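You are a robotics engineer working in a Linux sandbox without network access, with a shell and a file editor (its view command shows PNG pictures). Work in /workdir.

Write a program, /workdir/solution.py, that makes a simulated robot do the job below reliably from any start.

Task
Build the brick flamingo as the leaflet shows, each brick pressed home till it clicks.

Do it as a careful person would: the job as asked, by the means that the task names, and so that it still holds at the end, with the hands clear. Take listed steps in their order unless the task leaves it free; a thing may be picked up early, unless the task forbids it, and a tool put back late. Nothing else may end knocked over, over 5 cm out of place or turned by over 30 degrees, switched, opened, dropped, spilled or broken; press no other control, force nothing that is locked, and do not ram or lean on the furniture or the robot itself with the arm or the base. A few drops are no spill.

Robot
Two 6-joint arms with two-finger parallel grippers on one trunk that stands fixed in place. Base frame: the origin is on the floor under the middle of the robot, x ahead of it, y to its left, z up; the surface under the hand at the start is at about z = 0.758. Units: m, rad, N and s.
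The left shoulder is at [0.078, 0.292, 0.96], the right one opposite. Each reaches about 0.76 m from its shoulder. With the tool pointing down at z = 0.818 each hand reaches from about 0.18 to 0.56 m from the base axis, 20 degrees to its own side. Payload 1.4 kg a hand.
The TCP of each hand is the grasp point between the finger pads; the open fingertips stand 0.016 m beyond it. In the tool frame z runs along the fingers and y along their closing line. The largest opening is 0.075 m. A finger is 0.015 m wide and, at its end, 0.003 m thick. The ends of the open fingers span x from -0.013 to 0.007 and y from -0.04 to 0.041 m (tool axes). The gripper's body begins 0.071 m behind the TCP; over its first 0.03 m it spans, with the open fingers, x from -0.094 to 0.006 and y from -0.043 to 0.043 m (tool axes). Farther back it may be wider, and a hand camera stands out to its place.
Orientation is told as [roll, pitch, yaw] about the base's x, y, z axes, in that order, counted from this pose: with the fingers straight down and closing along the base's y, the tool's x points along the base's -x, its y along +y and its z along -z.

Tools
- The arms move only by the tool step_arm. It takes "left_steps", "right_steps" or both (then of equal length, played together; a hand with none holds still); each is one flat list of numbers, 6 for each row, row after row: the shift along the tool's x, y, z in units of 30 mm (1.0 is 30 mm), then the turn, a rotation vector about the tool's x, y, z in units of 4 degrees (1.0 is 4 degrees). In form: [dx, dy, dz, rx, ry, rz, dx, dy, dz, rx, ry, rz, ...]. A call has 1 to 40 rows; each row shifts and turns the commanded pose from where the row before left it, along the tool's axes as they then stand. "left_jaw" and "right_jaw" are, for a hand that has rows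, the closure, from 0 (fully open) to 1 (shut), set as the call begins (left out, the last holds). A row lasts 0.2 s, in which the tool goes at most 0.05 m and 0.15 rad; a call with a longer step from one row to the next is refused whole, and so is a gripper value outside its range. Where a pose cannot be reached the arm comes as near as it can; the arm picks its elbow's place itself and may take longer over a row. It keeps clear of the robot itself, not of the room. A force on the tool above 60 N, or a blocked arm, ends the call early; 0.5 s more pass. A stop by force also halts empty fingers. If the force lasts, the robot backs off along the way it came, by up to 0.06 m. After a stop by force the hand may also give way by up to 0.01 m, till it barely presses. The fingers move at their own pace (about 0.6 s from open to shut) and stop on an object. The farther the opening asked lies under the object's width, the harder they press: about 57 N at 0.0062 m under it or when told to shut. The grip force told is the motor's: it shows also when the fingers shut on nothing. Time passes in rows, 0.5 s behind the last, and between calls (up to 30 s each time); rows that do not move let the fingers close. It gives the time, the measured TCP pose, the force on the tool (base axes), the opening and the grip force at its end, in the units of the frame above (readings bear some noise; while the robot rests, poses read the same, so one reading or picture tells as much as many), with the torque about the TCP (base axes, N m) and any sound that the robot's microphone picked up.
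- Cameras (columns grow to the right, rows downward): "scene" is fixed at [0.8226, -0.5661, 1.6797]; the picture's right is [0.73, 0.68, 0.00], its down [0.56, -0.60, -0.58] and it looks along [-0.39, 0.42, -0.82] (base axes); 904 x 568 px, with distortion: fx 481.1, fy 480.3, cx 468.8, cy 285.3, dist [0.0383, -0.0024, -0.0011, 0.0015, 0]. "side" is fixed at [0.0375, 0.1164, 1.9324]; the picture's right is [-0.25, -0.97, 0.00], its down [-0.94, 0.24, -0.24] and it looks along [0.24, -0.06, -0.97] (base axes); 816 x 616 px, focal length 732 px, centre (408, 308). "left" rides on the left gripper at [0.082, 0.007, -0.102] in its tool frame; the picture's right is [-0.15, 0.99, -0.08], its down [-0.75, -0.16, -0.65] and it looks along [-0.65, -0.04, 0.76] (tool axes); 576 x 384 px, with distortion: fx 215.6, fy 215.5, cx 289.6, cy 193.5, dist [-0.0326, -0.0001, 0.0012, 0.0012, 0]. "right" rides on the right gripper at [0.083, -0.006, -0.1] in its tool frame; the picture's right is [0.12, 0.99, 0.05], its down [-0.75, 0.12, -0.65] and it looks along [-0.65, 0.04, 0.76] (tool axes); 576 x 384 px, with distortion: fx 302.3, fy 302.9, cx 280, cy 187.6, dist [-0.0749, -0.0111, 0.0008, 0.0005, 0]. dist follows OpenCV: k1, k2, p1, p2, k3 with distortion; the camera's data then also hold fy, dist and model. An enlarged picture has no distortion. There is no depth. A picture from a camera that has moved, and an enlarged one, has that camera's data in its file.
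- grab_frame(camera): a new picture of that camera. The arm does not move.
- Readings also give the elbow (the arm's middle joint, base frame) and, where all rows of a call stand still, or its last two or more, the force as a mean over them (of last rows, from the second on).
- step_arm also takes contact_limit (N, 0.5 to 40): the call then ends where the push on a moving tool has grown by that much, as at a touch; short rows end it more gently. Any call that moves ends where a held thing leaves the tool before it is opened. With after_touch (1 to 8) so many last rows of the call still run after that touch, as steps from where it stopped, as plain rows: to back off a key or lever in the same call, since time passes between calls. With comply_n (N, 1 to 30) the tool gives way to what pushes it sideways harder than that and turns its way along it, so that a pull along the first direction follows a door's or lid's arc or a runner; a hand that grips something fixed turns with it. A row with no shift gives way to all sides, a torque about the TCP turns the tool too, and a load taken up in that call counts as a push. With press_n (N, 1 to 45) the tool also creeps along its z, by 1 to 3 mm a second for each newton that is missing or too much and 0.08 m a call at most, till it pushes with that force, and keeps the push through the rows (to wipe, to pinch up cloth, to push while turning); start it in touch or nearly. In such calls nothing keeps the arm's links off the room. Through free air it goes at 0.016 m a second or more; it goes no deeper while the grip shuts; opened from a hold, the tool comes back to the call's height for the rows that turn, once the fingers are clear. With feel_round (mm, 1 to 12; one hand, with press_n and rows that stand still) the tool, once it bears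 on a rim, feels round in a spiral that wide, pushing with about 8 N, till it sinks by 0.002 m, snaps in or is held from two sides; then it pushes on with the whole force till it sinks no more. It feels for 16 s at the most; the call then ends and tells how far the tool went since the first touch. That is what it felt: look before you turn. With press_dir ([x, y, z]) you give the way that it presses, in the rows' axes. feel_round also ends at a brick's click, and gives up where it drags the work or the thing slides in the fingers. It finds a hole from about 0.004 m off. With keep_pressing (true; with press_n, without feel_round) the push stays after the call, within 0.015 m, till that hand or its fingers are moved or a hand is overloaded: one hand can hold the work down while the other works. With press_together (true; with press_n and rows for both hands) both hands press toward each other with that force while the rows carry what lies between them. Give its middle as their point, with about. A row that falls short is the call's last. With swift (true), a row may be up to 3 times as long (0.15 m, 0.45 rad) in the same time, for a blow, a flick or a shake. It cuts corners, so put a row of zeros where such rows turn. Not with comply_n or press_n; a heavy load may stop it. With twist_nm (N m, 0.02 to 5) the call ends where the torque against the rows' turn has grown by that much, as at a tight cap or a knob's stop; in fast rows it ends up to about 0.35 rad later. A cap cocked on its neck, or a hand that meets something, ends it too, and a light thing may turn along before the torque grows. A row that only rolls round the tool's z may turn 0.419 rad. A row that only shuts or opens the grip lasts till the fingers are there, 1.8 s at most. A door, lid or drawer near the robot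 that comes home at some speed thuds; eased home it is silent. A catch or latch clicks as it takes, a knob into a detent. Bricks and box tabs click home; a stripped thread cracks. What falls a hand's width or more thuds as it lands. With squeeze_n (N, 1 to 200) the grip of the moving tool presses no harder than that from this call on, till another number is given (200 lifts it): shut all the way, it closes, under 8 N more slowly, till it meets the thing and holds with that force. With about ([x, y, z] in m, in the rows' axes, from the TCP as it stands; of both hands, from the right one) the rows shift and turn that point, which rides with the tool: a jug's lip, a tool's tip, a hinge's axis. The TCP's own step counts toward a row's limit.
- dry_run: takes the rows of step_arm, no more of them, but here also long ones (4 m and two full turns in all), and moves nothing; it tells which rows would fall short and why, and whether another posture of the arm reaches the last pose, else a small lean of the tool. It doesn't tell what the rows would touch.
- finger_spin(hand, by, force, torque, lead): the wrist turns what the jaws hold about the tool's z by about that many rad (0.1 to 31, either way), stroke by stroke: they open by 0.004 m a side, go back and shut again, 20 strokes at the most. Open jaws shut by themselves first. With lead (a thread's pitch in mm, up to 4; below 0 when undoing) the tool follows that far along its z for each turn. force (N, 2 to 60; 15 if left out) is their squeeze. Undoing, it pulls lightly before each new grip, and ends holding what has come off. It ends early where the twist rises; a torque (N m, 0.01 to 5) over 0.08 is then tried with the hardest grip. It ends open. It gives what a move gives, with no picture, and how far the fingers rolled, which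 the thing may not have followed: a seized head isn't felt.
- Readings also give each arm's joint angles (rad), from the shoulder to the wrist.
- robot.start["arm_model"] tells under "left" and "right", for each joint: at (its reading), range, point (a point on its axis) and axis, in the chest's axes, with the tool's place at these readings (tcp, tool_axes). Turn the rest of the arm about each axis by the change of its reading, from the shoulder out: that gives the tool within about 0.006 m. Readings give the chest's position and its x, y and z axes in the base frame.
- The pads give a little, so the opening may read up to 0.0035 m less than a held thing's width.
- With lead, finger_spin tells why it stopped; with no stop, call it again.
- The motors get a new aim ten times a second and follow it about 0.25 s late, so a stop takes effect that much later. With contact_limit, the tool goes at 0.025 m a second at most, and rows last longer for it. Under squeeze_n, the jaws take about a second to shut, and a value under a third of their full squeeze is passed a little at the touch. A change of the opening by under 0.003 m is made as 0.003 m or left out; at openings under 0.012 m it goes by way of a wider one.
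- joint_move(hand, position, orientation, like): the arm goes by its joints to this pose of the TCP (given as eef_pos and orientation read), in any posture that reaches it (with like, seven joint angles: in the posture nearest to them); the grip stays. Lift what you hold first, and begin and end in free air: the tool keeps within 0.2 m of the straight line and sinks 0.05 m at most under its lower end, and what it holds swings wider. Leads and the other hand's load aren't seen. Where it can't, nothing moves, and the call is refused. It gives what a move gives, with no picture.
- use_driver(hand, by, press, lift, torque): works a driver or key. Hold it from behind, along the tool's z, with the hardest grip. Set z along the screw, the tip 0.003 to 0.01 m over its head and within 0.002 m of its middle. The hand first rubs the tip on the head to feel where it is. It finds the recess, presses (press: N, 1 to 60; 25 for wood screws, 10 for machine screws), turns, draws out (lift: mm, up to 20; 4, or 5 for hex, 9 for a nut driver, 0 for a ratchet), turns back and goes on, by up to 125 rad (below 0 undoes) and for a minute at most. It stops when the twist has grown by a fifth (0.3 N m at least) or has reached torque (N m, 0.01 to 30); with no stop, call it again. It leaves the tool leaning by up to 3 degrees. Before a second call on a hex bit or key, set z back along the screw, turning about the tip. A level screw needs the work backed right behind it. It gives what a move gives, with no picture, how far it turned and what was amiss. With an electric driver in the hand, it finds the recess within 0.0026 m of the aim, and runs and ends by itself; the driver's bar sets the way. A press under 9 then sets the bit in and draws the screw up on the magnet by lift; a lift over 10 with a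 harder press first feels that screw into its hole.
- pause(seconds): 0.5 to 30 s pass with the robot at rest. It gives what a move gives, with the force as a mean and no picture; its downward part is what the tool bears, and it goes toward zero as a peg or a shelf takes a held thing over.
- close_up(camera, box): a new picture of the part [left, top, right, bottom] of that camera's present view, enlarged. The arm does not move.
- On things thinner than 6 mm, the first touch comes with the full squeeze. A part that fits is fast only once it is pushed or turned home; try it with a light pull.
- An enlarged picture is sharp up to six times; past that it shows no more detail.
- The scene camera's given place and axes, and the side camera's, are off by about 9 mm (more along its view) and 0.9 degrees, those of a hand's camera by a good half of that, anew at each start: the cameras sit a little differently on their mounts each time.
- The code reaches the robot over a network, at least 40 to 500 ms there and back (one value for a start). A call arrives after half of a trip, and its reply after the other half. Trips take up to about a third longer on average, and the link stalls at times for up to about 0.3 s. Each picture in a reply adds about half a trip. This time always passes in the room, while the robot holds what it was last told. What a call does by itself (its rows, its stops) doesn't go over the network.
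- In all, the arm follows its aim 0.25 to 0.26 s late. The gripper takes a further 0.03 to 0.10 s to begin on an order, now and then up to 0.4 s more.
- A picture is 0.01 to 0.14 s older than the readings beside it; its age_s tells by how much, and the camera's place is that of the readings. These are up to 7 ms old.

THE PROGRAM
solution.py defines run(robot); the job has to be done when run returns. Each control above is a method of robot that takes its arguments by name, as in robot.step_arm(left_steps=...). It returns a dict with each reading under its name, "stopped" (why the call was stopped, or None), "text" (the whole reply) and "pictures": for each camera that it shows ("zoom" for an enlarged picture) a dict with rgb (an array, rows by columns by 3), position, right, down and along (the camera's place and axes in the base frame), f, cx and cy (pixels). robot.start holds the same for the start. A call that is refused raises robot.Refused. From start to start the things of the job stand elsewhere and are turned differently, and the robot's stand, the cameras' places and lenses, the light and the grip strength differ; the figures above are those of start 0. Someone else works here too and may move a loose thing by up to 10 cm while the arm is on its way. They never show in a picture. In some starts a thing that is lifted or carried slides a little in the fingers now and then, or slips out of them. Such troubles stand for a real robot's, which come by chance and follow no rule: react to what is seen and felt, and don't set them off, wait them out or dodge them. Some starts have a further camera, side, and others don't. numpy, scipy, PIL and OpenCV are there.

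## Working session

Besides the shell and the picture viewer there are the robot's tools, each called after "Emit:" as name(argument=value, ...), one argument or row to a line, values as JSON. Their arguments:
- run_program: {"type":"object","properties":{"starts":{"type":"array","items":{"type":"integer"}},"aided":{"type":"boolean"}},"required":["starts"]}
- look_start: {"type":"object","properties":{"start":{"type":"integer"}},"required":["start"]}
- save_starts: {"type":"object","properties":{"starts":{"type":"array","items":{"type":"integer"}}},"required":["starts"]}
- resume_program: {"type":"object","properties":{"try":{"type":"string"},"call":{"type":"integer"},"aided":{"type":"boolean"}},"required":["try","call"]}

Start 0 reads:
time_s: 0.0
left_eef_pos: [0.2793, 0.1842, 1.0257]
left_orientation: [0.007, -0.002, -0.007]
left_wrist_force: [0.3, -0.2, -0.1]
left_ft_torque: [0.01, -0.02, 0.01]
left_finger_gap: 0.075
left_gripper_force: 0.1
left_joint angles: [0.419, 0.073, 0.0, 1.567, 1.503, 1.58, 0.414]
left_elbow: [0.096, 0.284, 1.2231]
right_eef_pos: [0.2915, -0.4159, 1.0098]
right_orientation: [-0.009, 0.009, -0.004]
right_wrist_force: [0.8, 0.0, -0.5]
right_ft_torque: [0.02, 0.02, 0.03]
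right_finger_gap: 0.075
right_gripper_force: 0.1
right_joint angles: [-0.393, 0.112, 0.0, 1.592, 1.443, 1.583, -0.389]
right_elbow: [0.106, -0.3189, 1.222]
chest position: [-0.0001, -0.0001, 0.9599]
chest axes: [[1.0, -0.0001, 0.0], [0.0001, 1.0, 0.0], [0.0, 0.0, 1.0]]
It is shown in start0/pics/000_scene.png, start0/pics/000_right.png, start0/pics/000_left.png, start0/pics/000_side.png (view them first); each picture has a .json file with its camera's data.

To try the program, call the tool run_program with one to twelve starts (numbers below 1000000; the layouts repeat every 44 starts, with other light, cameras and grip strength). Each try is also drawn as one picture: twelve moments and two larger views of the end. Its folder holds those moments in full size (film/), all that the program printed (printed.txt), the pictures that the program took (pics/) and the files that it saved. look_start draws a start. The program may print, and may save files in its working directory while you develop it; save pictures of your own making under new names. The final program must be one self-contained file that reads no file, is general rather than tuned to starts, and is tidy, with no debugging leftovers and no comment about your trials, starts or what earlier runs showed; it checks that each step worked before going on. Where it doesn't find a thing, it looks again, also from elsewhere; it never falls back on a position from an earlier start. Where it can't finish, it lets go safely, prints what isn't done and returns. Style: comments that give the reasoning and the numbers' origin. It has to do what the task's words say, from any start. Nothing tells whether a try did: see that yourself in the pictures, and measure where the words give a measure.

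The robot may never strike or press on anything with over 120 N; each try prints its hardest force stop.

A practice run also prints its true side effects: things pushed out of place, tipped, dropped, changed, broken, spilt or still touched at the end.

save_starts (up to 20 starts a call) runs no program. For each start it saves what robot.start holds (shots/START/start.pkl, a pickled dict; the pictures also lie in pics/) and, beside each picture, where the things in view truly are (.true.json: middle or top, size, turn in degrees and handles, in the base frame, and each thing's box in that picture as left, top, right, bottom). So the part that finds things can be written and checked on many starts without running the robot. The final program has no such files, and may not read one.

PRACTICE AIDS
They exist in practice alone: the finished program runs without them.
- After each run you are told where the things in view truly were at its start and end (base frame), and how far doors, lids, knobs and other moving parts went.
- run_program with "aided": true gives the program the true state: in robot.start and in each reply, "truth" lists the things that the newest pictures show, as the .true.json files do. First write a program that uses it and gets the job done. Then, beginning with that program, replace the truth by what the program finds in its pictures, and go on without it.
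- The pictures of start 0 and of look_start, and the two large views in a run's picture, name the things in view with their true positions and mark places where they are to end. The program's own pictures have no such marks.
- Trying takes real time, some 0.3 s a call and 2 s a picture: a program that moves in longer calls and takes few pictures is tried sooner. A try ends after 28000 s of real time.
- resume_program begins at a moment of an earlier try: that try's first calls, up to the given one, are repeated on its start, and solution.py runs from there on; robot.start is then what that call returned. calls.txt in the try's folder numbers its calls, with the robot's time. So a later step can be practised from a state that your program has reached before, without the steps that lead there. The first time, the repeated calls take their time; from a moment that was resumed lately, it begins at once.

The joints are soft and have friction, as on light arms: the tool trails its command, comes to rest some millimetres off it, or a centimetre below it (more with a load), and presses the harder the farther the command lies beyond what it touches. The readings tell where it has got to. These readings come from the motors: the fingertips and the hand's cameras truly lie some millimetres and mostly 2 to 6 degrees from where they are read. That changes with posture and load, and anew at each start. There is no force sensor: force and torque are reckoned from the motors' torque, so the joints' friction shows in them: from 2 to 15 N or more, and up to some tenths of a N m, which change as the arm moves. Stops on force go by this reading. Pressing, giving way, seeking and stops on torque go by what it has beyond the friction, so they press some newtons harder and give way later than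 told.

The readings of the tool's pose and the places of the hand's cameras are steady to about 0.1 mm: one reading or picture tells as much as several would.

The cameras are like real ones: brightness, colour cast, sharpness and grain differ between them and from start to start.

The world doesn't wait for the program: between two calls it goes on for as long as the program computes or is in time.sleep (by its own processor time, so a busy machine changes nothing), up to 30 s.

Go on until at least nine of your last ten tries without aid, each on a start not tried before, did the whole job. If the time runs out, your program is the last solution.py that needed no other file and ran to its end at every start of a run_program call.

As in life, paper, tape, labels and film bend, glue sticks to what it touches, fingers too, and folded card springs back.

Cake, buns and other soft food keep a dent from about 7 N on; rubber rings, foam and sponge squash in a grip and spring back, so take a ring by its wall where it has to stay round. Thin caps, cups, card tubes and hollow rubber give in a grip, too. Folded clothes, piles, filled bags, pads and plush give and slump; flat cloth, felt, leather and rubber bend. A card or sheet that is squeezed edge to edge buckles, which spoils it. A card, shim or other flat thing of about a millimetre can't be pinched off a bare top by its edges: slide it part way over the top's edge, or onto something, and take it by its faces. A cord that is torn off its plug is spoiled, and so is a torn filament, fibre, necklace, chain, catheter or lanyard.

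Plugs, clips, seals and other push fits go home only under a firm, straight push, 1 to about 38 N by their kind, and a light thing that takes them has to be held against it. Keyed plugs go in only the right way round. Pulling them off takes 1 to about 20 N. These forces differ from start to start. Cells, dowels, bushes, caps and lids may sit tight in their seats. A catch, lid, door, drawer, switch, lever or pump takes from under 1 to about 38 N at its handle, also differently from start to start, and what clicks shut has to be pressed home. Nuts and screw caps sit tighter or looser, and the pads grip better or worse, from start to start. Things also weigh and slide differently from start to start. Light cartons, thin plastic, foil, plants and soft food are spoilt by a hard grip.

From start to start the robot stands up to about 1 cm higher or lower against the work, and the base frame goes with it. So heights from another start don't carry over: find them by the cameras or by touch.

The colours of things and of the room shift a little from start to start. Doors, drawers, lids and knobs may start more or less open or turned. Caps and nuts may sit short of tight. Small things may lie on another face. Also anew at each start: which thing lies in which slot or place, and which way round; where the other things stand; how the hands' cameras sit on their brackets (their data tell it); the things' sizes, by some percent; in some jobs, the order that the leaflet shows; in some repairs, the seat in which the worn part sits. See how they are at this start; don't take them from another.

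```bash
cd /workdir && ls -laR . | head -50 && cat start0/pics/*.json && nproc && free -g && python3 -c "import cv2, scipy, numpy; print(cv2.__version__, scipy.__version__, numpy.__version__)"
```

```text
.:
total 16
drwxr-xr-x  4 agent agent 4096 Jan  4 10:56 .
drwxr-xr-x 22 root  root  4096 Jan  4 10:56 ..
drwxr-xr-x  2 agent agent 4096 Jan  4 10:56 pics
drwxr-xr-x  3 agent agent 4096 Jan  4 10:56 start0

./pics:
total 8
drwxr-xr-x 2 agent agent 4096 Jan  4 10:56 .
drwxr-xr-x 4 agent agent 4096 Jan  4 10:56 ..

./start0:
total 12
drwxr-xr-x 3 agent agent 4096 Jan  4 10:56 .
drwxr-xr-x 4 agent agent 4096 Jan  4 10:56 ..
drwxr-xr-x 2 agent agent 4096 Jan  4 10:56 pics

./start0/pics:
total 2336
drwxr-xr-x 2 agent agent   4096 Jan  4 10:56 .
drwxr-xr-x 3 agent agent   4096 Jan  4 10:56 ..
-rw-r--r-- 1 agent agent    275 Jan  1  1970 000_left.json
-rw-r--r-- 1 agent agent 330016 Jan  1  1970 000_left.png
-rw-r--r-- 1 agent agent    277 Jan  1  1970 000_right.json
-rw-r--r-- 1 agent agent 336600 Jan  1  1970 000_right.png
-rw-r--r-- 1 agent agent    276 Jan  1  1970 000_scene.json
-rw-r--r-- 1 agent agent 902867 Jan  1  1970 000_scene.png
-rw-r--r-- 1 agent agent    198 Jan  1  1970 000_side.json
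-rw-r--r-- 1 agent agent 786445 Jan  1  1970 000_side.png
{"position": [0.1982, 0.1911, 1.1275], "right": [0.1572, 0.9841, 0.0826], "down": [0.7438, -0.173, 0.6456], "along": [0.6496, -0.04, -0.7592], "f": 215.6, "cx": 289.6, "cy": 193.5, "fy": 215.5, "dist": [-0.0326, -0.0001, 0.0012, 0.0012, 0], "model": "radial", "age_s": 0.021}{"position": [0.2106, -0.4211, 1.1107], "right": [-0.1133, 0.9919, -0.0586], "down": [0.759, 0.1245, 0.6391], "along": [0.6412, 0.028, -0.7668], "f": 302.3, "cx": 280.0, "cy": 187.6, "fy": 302.9, "dist": [-0.0749, -0.0111, 0.0008, 0.0005, 0], "model": "radial", "age_s": 0.035}{"position": [0.8226, -0.5661, 1.6797], "right": [0.7321, 0.6812, 0.0], "down": [0.557, -0.5986, -0.5757], "along": [-0.3922, 0.4215, -0.8177], "f": 481.1, "cx": 468.8, "cy": 285.3, "fy": 480.3, "dist": [0.0383, -0.0024, -0.0011, 0.0015, 0], "model": "radial", "age_s": 0.104}{"position": [0.0375, 0.1164, 1.9324], "right": [-0.2516, -0.9678, 0.0], "down": [-0.9385, 0.244, -0.2444], "along": [0.2365, -0.0615, -0.9697], "f": 731.9, "cx": 408.0, "cy": 308.0, "age_s": 0.059}2
               total        used        free      shared  buff/cache   available
Mem:               3           0           3           0           0           3
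Swap:              0           0           0
4.12.0 1.16.1 2.3.5
```

View /workdir/start0/pics/000_scene.png

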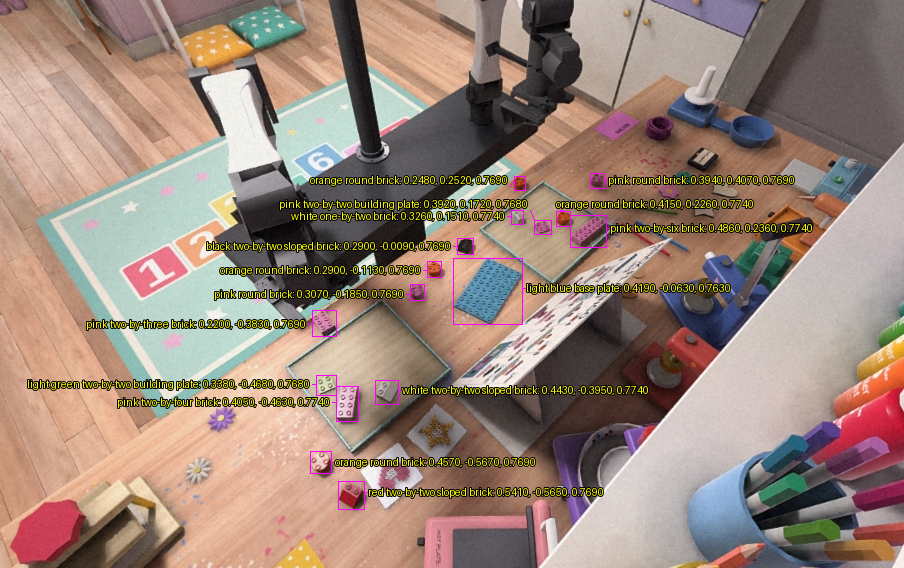

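View /workdir/start0/pics/000_right.png

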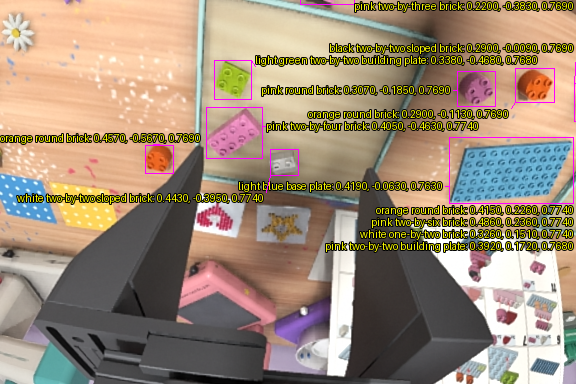

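View /workdir/start0/pics/000_left.png

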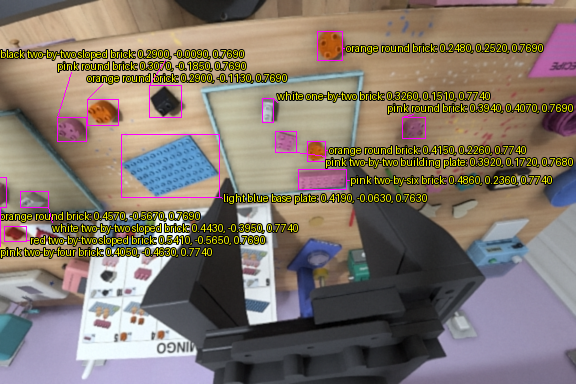

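View /workdir/start0/pics/000_side.png

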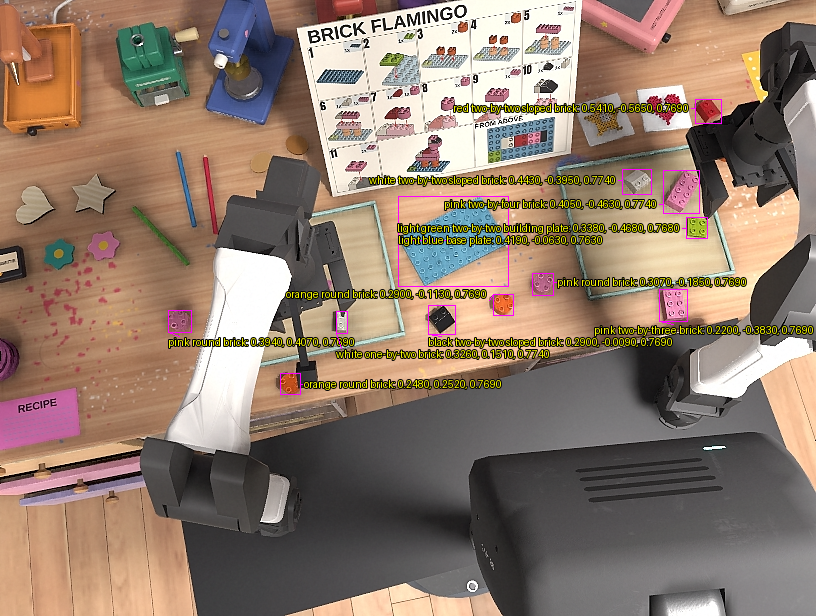

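Emit:
save_starts(
  starts=[0,1,2,3,4,5,6,7,8,9,10,11,12,13,14,15,16,17,18,19],
)

```text
shots/0: start.pkl, pics/000_scene.true.json, pics/000_right.true.json, pics/000_left.true.json, pics/000_side.true.json
shots/1: start.pkl, pics/000_scene.true.json, pics/000_right.true.json, pics/000_left.true.json, pics/000_side.true.json
shots/2: start.pkl, pics/000_scene.true.json, pics/000_right.true.json, pics/000_left.true.json, pics/000_side.true.json
shots/3: start.pkl, pics/000_scene.true.json, pics/000_right.true.json, pics/000_left.true.json, pics/000_side.true.json
shots/4: start.pkl, pics/000_scene.true.json, pics/000_right.true.json, pics/000_left.true.json, pics/000_side.true.json
shots/5: start.pkl, pics/000_scene.true.json, pics/000_right.true.json, pics/000_left.true.json, pics/000_side.true.json
shots/6: start.pkl, pics/000_scene.true.json, pics/000_right.true.json, pics/000_left.true.json, pics/000_side.true.json
shots/7: start.pkl, pics/000_scene.true.json, pics/000_right.true.json, pics/000_left.true.json, pics/000_side.true.json
shots/8: start.pkl, pics/000_scene.true.json, pics/000_right.true.json, pics/000_left.true.json, pics/000_side.true.json
shots/9: start.pkl, pics/000_scene.true.json, pics/000_right.true.json, pics/000_left.true.json, pics/000_side.true.json
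shots/10: start.pkl, pics/000_scene.true.json, pics/000_right.true.json, pics/000_left.true.json, pics/000_side.true.json
shots/11: start.pkl, pics/000_scene.true.json, pics/000_right.true.json, pics/000_left.true.json, pics/000_side.true.json
shots/12: start.pkl, pics/000_scene.true.json, pics/000_right.true.json, pics/000_left.true.json, pics/000_side.true.json
shots/13: start.pkl, pics/000_scene.true.json, pics/000_right.true.json, pics/000_left.true.json, pics/000_side.true.json
shots/14: start.pkl, pics/000_scene.true.json, pics/000_right.true.json, pics/000_left.true.json, pics/000_side.true.json
shots/15: start.pkl, pics/000_scene.true.json, pics/000_right.true.json, pics/000_left.true.json, pics/000_side.true.json
shots/16: start.pkl, pics/000_scene.true.json, pics/000_right.true.json, pics/000_left.true.json, pics/000_side.true.json
shots/17: start.pkl, pics/000_scene.true.json, pics/000_right.true.json, pics/000_left.true.json, pics/000_side.true.json
shots/18: start.pkl, pics/000_scene.true.json, pics/000_right.true.json, pics/000_left.true.json, pics/000_side.true.json
shots/19: start.pkl, pics/000_scene.true.json, pics/000_right.true.json, pics/000_left.true.json, pics/000_side.true.json
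```

```bash
cd /workdir && cat > solution.py <<'EOF'
import numpy as np, pickle
from PIL import Image
def run(robot):
    s = robot.start
    print({k:(v if k not in('pictures',) else list(v)) for k,v in s.items()})
    print([m for m in dir(robot) if not m.startswith('_')])
    for i,box in enumerate([[290,0,590,200],[300,30,440,125],[410,10,580,110],[305,85,450,195],[410,60,580,180]]):
        r = robot.close_up(camera='side', box=box)
        print(r['text'])
        z=r['pictures']['zoom']
        print({k:(v if k!='rgb' else v.shape) for k,v in z.items()})
        Image.fromarray(z['rgb']).save(f'leaf{i}.png')
EOF
```

```text
(no output)
```

Emit:
run_program(
  starts=[0],
  aided=true,
)

```text
start 0: the program ran to its end; ended at 5 s after 5 calls; force stops 0; side effects: none; picture: runs/002_start0/film.png
truly, at the start (base frame, m): light blue base plate middle [0.419, -0.063, 0.763], turned -77.0 degrees; light green two-by-two building plate middle [0.338, -0.468, 0.768], turned 69.0 degrees; orange round brick middle [0.29, -0.113, 0.769], turned 7.0 degrees; orange round brick middle [0.248, 0.252, 0.769], turned 111.0 degrees; orange round brick middle [0.457, -0.567, 0.769], turned -8.0 degrees; orange round brick middle [0.415, 0.226, 0.774], turned -77.0 degrees; pink two-by-six brick middle [0.486, 0.236, 0.774], turned 86.0 degrees; pink two-by-four brick middle [0.405, -0.463, 0.774], turned 133.0 degrees; white two-by-two sloped brick middle [0.443, -0.395, 0.774], turned 20.0 degrees; pink round brick middle [0.394, 0.407, 0.769], turned 7.0 degrees; red two-by-two sloped brick middle [0.541, -0.565, 0.769], turned -75.0 degrees; pink round brick middle [0.307, -0.185, 0.769], turned 50.0 degrees; pink two-by-three brick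 middle [0.22, -0.383, 0.769], turned 170.0 degrees; white one-by-two brick middle [0.326, 0.151, 0.774], turned 165.0 degrees; black two-by-two sloped brick middle [0.29, -0.009, 0.769], turned -156.0 degrees; pink two-by-two building plate middle [0.392, 0.172, 0.768], turned 155.0 degrees
truly, at the end (base frame, m): light blue base plate middle [0.419, -0.063, 0.763], turned -77.0 degrees; light green two-by-two building plate middle [0.338, -0.468, 0.768], turned 69.0 degrees; orange round brick middle [0.29, -0.113, 0.769], turned 7.0 degrees; orange round brick middle [0.248, 0.252, 0.769], turned 111.0 degrees; orange round brick middle [0.457, -0.567, 0.769], turned -8.0 degrees; orange round brick middle [0.415, 0.226, 0.774], turned -77.0 degrees; pink two-by-six brick middle [0.486, 0.236, 0.774], turned 86.0 degrees; pink two-by-four brick middle [0.405, -0.463, 0.774], turned 133.0 degrees; white two-by-two sloped brick middle [0.443, -0.395, 0.774], turned 20.0 degrees; pink round brick middle [0.394, 0.407, 0.769], turned 7.0 degrees; red two-by-two sloped brick middle [0.541, -0.565, 0.769], turned -75.0 degrees; pink round brick middle [0.307, -0.185, 0.769], turned 50.0 degrees; pink two-by-three brick middle [0.22, -0.383, 0.769], turned 170.0 degrees; white one-by-two brick middle [0.326, 0.151, 0.774], turned 165.0 degrees; black two-by-two sloped brick middle [0.29, -0.009, 0.769], turned -156.0 degrees; pink two-by-two building plate middle [0.392, 0.172, 0.768], turned 155.0 degrees
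076, 1.0]], 'slides': [False, False, False, False, False, False, False], 'tcp': [0.2792, 0.1843, 0.0658], 'tool_axes': [[-1.0, 0.0063, -0.0024], [0.0063, 1.0, 0.0076], [0.0024, 0.0076, -1.0]]}, 'right': {'at': [-0.392, 0.11153, 0.0, 1.59104, 1.44286, 1.58249, -0.38851], 'range': [[-2.58309, 3.01942], [-1.53589, 2.05949], [0.0, 0.0], [0.03491, 3.05433], [-1.53589, 1.53589], [0.03491, 3.10669], [-2.05949, 2.05949]], 'point': [[0.06, -0.3, -0.0409], [0.0785, -0.3076, 0.0], [0.0785, -0.3076, 0.0], [0.1056, -0.3188, 0.2624], [0.3374, -0.4146, 0.2897], [0.3736, -0.4296, 0.2155], [0.3368, -0.4149, 0.1804]], 'axis': [[0.0, 0.0, 1.0], [0.382, 0.9242, 0.0], [0.0, 0.0, 0.0], [0.382, 0.9242, 0.0], [0.382, 0.9242, 0.0], [-0.9242, 0.382, 0.0038], [-0.0079, -0.0093, -0.9999]], 'slides': [False, False, False, False, False, False, False], 'tcp': [0.2918, -0.4159, 0.0497], 'tool_axes': [[-1.0, 0.0034, 0.0079], [0.0033, 1.0, -0.0093], [-0.0079, -0.0093, -0.9999]]}}}
['Refused', 'start']
2.72 times; it has an f, cx and cy of its own
{'position': array([0.0375, 0.1164, 1.9324]), 'right': array([-0.2516, -0.9678,  0.    ]), 'down': array([-0.9385,  0.244 , -0.2444]), 'along': array([ 0.2365, -0.0615, -0.9697]), 'f': 1990.8, 'cx': 321.0, 'cy': 837.8, 'age_s': 0.092, 'rgb': (616, 816, 3)}
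5.83 times; it has an f, cx and cy of its own
{'position': array([0.0375, 0.1164, 1.9324]), 'right': array([-0.2516, -0.9678,  0.    ]), 'down': array([-0.9385,  0.244 , -0.2444]), 'along': array([ 0.2365, -0.0615, -0.9697]), 'f': 4266.1, 'cx': 629.5, 'cy': 1651.5, 'age_s': 0.087, 'rgb': (616, 816, 3)}
4.80 times; it has an f, cx and cy of its own
{'position': array([0.0375, 0.1164, 1.9324]), 'right': array([-0.2516, -0.9678,  0.    ]), 'down': array([-0.9385,  0.244 , -0.2444]), 'along': array([ 0.2365, -0.0615, -0.9697]), 'f': 3513.3, 'cx': -9.6, 'cy': 1478.4, 'age_s': 0.093, 'rgb': (616, 816, 3)}
5.60 times; it has an f, cx and cy of its own
{'position': array([0.0375, 0.1164, 1.9324]), 'right': array([-0.2516, -0.9678,  0.    ]), 'down': array([-0.9385,  0.244 , -0.2444]), 'along': array([ 0.2365, -0.0615, -0.9697]), 'f': 4098.8, 'cx': 578.8, 'cy': 1248.8, 'age_s': 0.089, 'rgb': (616, 816, 3)}
4.80 times; it has an f, cx and cy of its own
{'position': array([0.0375, 0.1164, 1.9324]), 'right': array([-0.2516, -0.9678,  0.    ]), 'down': array([-0.9385,  0.244 , -0.2444]), 'along': array([ 0.2365, -0.0615, -0.9697]), 'f': 3513.3, 'cx': -9.6, 'cy': 1210.4, 'age_s': 0.094, 'rgb': (616, 816, 3)}
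```

```bash
cd /workdir && ls -R runs | head -50; cat runs/002_start0/printed.txt | head -c 9000; echo; cat runs/002_start0/calls.txt; cat shots/0/pics/000_scene.true.json
```

```text
runs:
002_start0

runs/002_start0:
calls.txt
film
film.png
leaf0.png
leaf1.png
leaf2.png
leaf3.png
leaf4.png
pics
printed.txt
solution.py

runs/002_start0/film:
00_0s.png
01_0s.png
02_0s.png
03_0s.png
04_0s.png
05_0s.png
06_5s.png
07_5s.png
08_5s.png
09_5s.png
10_5s.png
11_5s.png

runs/002_start0/pics:
000_left.json
000_left.png
000_right.json
000_right.png
000_scene.json
000_scene.png
000_side.json
000_side.png
001_zoom.json
001_zoom.png
002_zoom.json
002_zoom.png
003_zoom.json
003_zoom.png
004_zoom.json
004_zoom.png
005_zoom.json
005_zoom.png
{'stopped': None, 'text': 'time_s: 0.0\nleft_eef_pos: [0.2793, 0.1842, 1.0257]\nleft_orientation: [0.007, -0.002, -0.007]\nleft_wrist_force: [0.3, -0.2, -0.1]\nleft_ft_torque: [0.01, -0.02, 0.01]\nleft_finger_gap: 0.075\nleft_gripper_force: 0.1\nleft_joint angles: [0.419, 0.073, 0.0, 1.567, 1.503, 1.58, 0.414]\nleft_elbow: [0.096, 0.284, 1.2231]\nright_eef_pos: [0.2915, -0.4159, 1.0098]\nright_orientation: [-0.009, 0.009, -0.004]\nright_wrist_force: [0.8, 0.0, -0.5]\nright_ft_torque: [0.02, 0.02, 0.03]\nright_finger_gap: 0.075\nright_gripper_force: 0.1\nright_joint angles: [-0.393, 0.112, 0.0, 1.592, 1.443, 1.583, -0.389]\nright_elbow: [0.106, -0.3189, 1.222]\nchest position: [-0.0001, -0.0001, 0.9599]\nchest axes: [[1.0, -0.0001, 0.0], [0.0001, 1.0, 0.0], [0.0, 0.0, 1.0]]', 'time_s': 0.0, 'left_eef_pos': [0.2793, 0.1842, 1.0257], 'left_orientation': [0.007, -0.002, -0.007], 'left_wrist_force': [0.3, -0.2, -0.1], 'left_ft_torque': [0.01, -0.02, 0.01], 'left_finger_gap': 0.075, 'left_gripper_force': 0.1, 'left_joint angles': [0.419, 0.073, 0.0, 1.567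, 1.503, 1.58, 0.414], 'left_elbow': [0.096, 0.284, 1.2231], 'right_eef_pos': [0.2915, -0.4159, 1.0098], 'right_orientation': [-0.009, 0.009, -0.004], 'right_wrist_force': [0.8, 0.0, -0.5], 'right_ft_torque': [0.02, 0.02, 0.03], 'right_finger_gap': 0.075, 'right_gripper_force': 0.1, 'right_joint angles': [-0.393, 0.112, 0.0, 1.592, 1.443, 1.583, -0.389], 'right_elbow': [0.106, -0.3189, 1.222], 'chest position': [-0.0001, -0.0001, 0.9599], 'chest axes': [[1.0, -0.0001, 0.0], [0.0001, 1.0, 0.0], [0.0, 0.0, 1.0]], 'truth': [{'name': 'light blue base plate', 'centre': [0.419, -0.063, 0.763], 'size': [0.16, 0.096, 0.011], 'yaw': -77.0, 'tilt': 0, 'foot_top_z': [0.758, 0.768]}, {'name': 'light green two-by-two building plate', 'centre': [0.338, -0.468, 0.768], 'size': [0.032, 0.032, 0.011], 'yaw': 69.0, 'tilt': 0, 'foot_top_z': [0.763, 0.773]}, {'name': 'orange round brick', 'centre': [0.29, -0.113, 0.769], 'size': [0.032, 0.032, 0.023], 'yaw': 7.0, 'tilt': 0, 'foot_top_z': [0.758, 0.781]}, {'name': 'orange round brick', 'centre': [0.248, 0.252, 0.769], 'size': [0.032, 0.032, 0.023], 'yaw': 111.0, 'tilt': 0, 'foot_top_z': [0.758, 0.781]}, {'name': 'orange round brick', 'centre': [0.457, -0.567, 0.769], 'size': [0.032, 0.032, 0.023], 'yaw': -8.0, 'tilt': 0, 'foot_top_z': [0.758, 0.781]}, {'name': 'orange round brick', 'centre': [0.415, 0.226, 0.774], 'size': [0.032, 0.032, 0.023], 'yaw': -77.0, 'tilt': 0, 'foot_top_z': [0.763, 0.786]}, {'name': 'pink two-by-six brick', 'centre': [0.486, 0.236, 0.774], 'size': [0.096, 0.032, 0.023], 'yaw': 86.0, 'tilt': 0, 'foot_top_z': [0.763, 0.786]}, {'name': 'pink two-by-four brick', 'centre': [0.405, -0.463, 0.774], 'size': [0.064, 0.032, 0.023], 'yaw': 133.0, 'tilt': 0, 'foot_top_z': [0.763, 0.786]}, {'name': 'white two-by-two sloped brick',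 'centre': [0.443, -0.395, 0.774], 'size': [0.032, 0.032, 0.023], 'yaw': 20.0, 'tilt': 0, 'foot_top_z': [0.763, 0.786]}, {'name': 'pink round brick', 'centre': [0.394, 0.407, 0.769], 'size': [0.032, 0.032, 0.023], 'yaw': 7.0, 'tilt': 0, 'foot_top_z': [0.758, 0.781]}, {'name': 'red two-by-two sloped brick', 'centre': [0.541, -0.565, 0.769], 'size': [0.032, 0.032, 0.023], 'yaw': -75.0, 'tilt': 0, 'foot_top_z': [0.758, 0.781]}, {'name': 'pink round brick', 'centre': [0.307, -0.185, 0.769], 'size': [0.032, 0.032, 0.023], 'yaw': 50.0, 'tilt': 0, 'foot_top_z': [0.758, 0.781]}, {'name': 'pink two-by-three brick', 'centre': [0.22, -0.383, 0.769], 'size': [0.048, 0.032, 0.023], 'yaw': 170.0, 'tilt': 0, 'foot_top_z': [0.758, 0.781]}, {'name': 'white one-by-two brick', 'centre': [0.326, 0.151, 0.774], 'size': [0.032, 0.016, 0.023], 'yaw': 165.0, 'tilt': 0, 'foot_top_z': [0.763, 0.786]}, {'name': 'black two-by-two sloped brick', 'centre': [0.29, -0.009, 0.769], 'size': [0.032, 0.032, 0.023], 'yaw': -156.0, 'tilt': 0, 'foot_top_z': [0.758, 0.781]}, {'name': 'pink two-by-two building plate', 'centre': [0.392, 0.172, 0.768], 'size': [0.032, 0.032, 0.011], 'yaw': 155.0, 'tilt': 0, 'foot_top_z': [0.763, 0.773]}], 'pictures': ['scene', 'right', 'left', 'side'], 'arm_model': {'left': {'at': [0.41975, 0.07295, 0.0, 1.56713, 1.50238, 1.57882, 0.41329], 'range': [[-2.58309, 3.01942], [-1.53589, 2.05949], [0.0, 0.0], [0.03491, 3.05433], [-1.53589, 1.53589], [0.03491, 3.10669], [-2.05949, 2.05949]], 'point': [[0.06, 0.3, -0.0409], [0.0783, 0.2918, 0.0], [0.0783, 0.2918, 0.0], [0.0958, 0.284, 0.2633], [0.3228, 0.1827, 0.3062], [0.3588, 0.1667, 0.2322], [0.3228, 0.183, 0.1969]], 'axis': [[0.0, 0.0, -1.0], [0.4075, 0.9132, 0.0], [0.0, 0.0, 0.0], [0.4075, 0.9132, 0.0], [0.4075, 0.9132, 0.0], [0.9132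, -0.4075, -0.0009], [-0.0024, -0.0076, 1.0]], 'slides': [False, False, False, False, False, False, False], 'tcp': [0.2792, 0.1843, 0.0658], 'tool_axes': [[-1.0, 0.0063, -0.0024], [0.0063, 1.0, 0.0076], [0.0024, 0.0076, -1.0]]}, 'right': {'at': [-0.392, 0.11153, 0.0, 1.59104, 1.44286, 1.58249, -0.38851], 'range': [[-2.58309, 3.01942], [-1.53589, 2.05949], [0.0, 0.0], [0.03491, 3.05433], [-1.53589, 1.53589], [0.03491, 3.10669], [-2.05949, 2.05949]], 'point': [[0.06, -0.3, -0.0409], [0.0785, -0.3076, 0.0], [0.0785, -0.3076, 0.0], [0.1056, -0.3188, 0.2624], [0.3374, -0.4146, 0.2897], [0.3736, -0.4296, 0.2155], [0.3368, -0.4149, 0.1804]], 'axis': [[0.0, 0.0, 1.0], [0.382, 0.9242, 0.0], [0.0, 0.0, 0.0], [0.382, 0.9242, 0.0], [0.382, 0.9242, 0.0], [-0.9242, 0.382, 0.0038], [-0.0079, -0.0093, -0.9999]], 'slides': [False, False, False, False, False, False, False], 'tcp': [0.2918, -0.4159, 0.0497], 'tool_axes': [[-1.0, 0.0034, 0.0079], [0.0033, 1.0, -0.0093], [-0.0079, -0.0093, -0.9999]]}}}
['Refused', 'start']
2.72 times; it has an f, cx and cy of its own
{'position': array([0.0375, 0.1164, 1.9324]), 'right': array([-0.2516, -0.9678,  0.    ]), 'down': array([-0.9385,  0.244 , -0.2444]), 'along': array([ 0.2365, -0.0615, -0.9697]), 'f': 1990.8, 'cx': 321.0, 'cy': 837.8, 'age_s': 0.092, 'rgb': (616, 816, 3)}
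5.83 times; it has an f, cx and cy of its own
{'position': array([0.0375, 0.1164, 1.9324]), 'right': array([-0.2516, -0.9678,  0.    ]), 'down': array([-0.9385,  0.244 , -0.2444]), 'along': array([ 0.2365, -0.0615, -0.9697]), 'f': 4266.1, 'cx': 629.5, 'cy': 1651.5, 'age_s': 0.087, 'rgb': (616, 816, 3)}
4.80 times; it has an f, cx and cy of its own
{'position': array([0.0375, 0.1164, 1.9324]), 'right': array([-0.2516, -0.9678,  0.    ]), 'down': array([-0.9385,  0.244 , -0.2444]), 'along': array([ 0.2365, -0.0615, -0.9697]), 'f': 3513.3, 'cx': -9.6, 'cy': 1478.4, 'age_s': 0.093, 'rgb': (616, 816, 3)}
5.60 times; it has an f, cx and cy of its own
{'position': array([0.0375, 0.1164, 1.9324]), 'right': array([-0.2516, -0.9678,  0.    ]), 'down': array([-0.9385,  0.244 , -0.2444]), 'along': array([ 0.2365, -0.0615, -0.9697]), 'f': 4098.8, 'cx': 578.8, 'cy': 1248.8, 'age_s': 0.089, 'rgb': (616, 816, 3)}
4.80 times; it has an f, cx and cy of its own
{'position': array([0.0375, 0.1164, 1.9324]), 'right': array([-0.2516, -0.9678,  0.    ]), 'down': array([-0.9385,  0.244 , -0.2444]), 'along': array([ 0.2365, -0.0615, -0.9697]), 'f': 3513.3, 'cx': -9.6, 'cy': 1210.4, 'age_s': 0.094, 'rgb': (616, 816, 3)}

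1 0.3 s close_up
2 1.3 s close_up
3 2.3 s close_up
4 3.3 s close_up
5 4.3 s close_up
{"time_s": 0.0, "things": [{"name": "light blue base plate", "centre": [0.419, -0.063, 0.763], "size": [0.16, 0.096, 0.011], "yaw": -77.0, "tilt": 0, "foot_top_z": [0.758, 0.768], "box": [453, 258, 522, 324]}, {"name": "light green two-by-two building plate", "centre": [0.338, -0.468, 0.768], "size": [0.032, 0.032, 0.011], "yaw": 69.0, "tilt": 0, "foot_top_z": [0.763, 0.773], "box": [316, 375, 336, 395]}, {"name": "orange round brick", "centre": [0.29, -0.113, 0.769], "size": [0.032, 0.032, 0.023], "yaw": 7.0, "tilt": 0, "foot_top_z": [0.758, 0.781], "box": [427, 261, 441, 277]}, {"name": "orange round brick", "centre": [0.248, 0.252, 0.769], "size": [0.032, 0.032, 0.023], "yaw": 111.0, "tilt": 0, "foot_top_z": [0.758, 0.781], "box": [514, 176, 525, 190]}, {"name": "orange round brick", "centre": [0.457, -0.567, 0.769], "size": [0.032, 0.032, 0.023], "yaw": -8.0, "tilt": 0, "foot_top_z": [0.758, 0.781], "box": [310, 451, 331, 473]}, {"name": "orange round brick", "centre": [0.415, 0.226, 0.774], "size": [0.032, 0.032, 0.023], "yaw": -77.0, "tilt": 0, "foot_top_z": [0.763, 0.786], "box": [556, 211, 570, 226]}, {"name": "pink two-by-six brick", "centre": [0.486, 0.236, 0.774], "size": [0.096, 0.032, 0.023], "yaw": 86.0, "tilt": 0, "foot_top_z": [0.763, 0.786], "box": [570, 215, 606, 247]}, {"name": "pink two-by-four brick", "centre": [0.405, -0.463, 0.774], "size": [0.064, 0.032, 0.023], "yaw": 133.0, "tilt": 0, "foot_top_z": [0.763, 0.786], "box": [336, 386, 358, 421]}, {"name": "white two-by-two sloped brick", "centre": [0.443, -0.395, 0.774], "size": [0.032, 0.032, 0.023], "yaw": 20.0, "tilt": 0, "foot_top_z": [0.763, 0.786], "box": [375, 380, 398, 404]}, {"name": "pink round brick", "centre":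 [0.394, 0.407, 0.769], "size": [0.032, 0.032, 0.023], "yaw": 7.0, "tilt": 0, "foot_top_z": [0.758, 0.781], "box": [590, 173, 604, 188]}, {"name": "red two-by-two sloped brick", "centre": [0.541, -0.565, 0.769], "size": [0.032, 0.032, 0.023], "yaw": -75.0, "tilt": 0, "foot_top_z": [0.758, 0.781], "box": [338, 481, 364, 509]}, {"name": "pink round brick", "centre": [0.307, -0.185, 0.769], "size": [0.032, 0.032, 0.023], "yaw": 50.0, "tilt": 0, "foot_top_z": [0.758, 0.781], "box": [410, 284, 424, 300]}, {"name": "pink two-by-three brick", "centre": [0.22, -0.383, 0.769], "size": [0.048, 0.032, 0.023], "yaw": 170.0, "tilt": 0, "foot_top_z": [0.758, 0.781], "box": [312, 310, 336, 336]}, {"name": "white one-by-two brick", "centre": [0.326, 0.151, 0.774], "size": [0.032, 0.016, 0.023], "yaw": 165.0, "tilt": 0, "foot_top_z": [0.763, 0.786], "box": [511, 210, 523, 224]}, {"name": "black two-by-two sloped brick", "centre": [0.29, -0.009, 0.769], "size": [0.032, 0.032, 0.023], "yaw": -156.0, "tilt": 0, "foot_top_z": [0.758, 0.781], "box": [457, 238, 473, 254]}, {"name": "pink two-by-two building plate", "centre": [0.392, 0.172, 0.768], "size": [0.032, 0.032, 0.011], "yaw": 155.0, "tilt": 0, "foot_top_z": [0.763, 0.773], "box": [534, 220, 551, 234]}]}
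```

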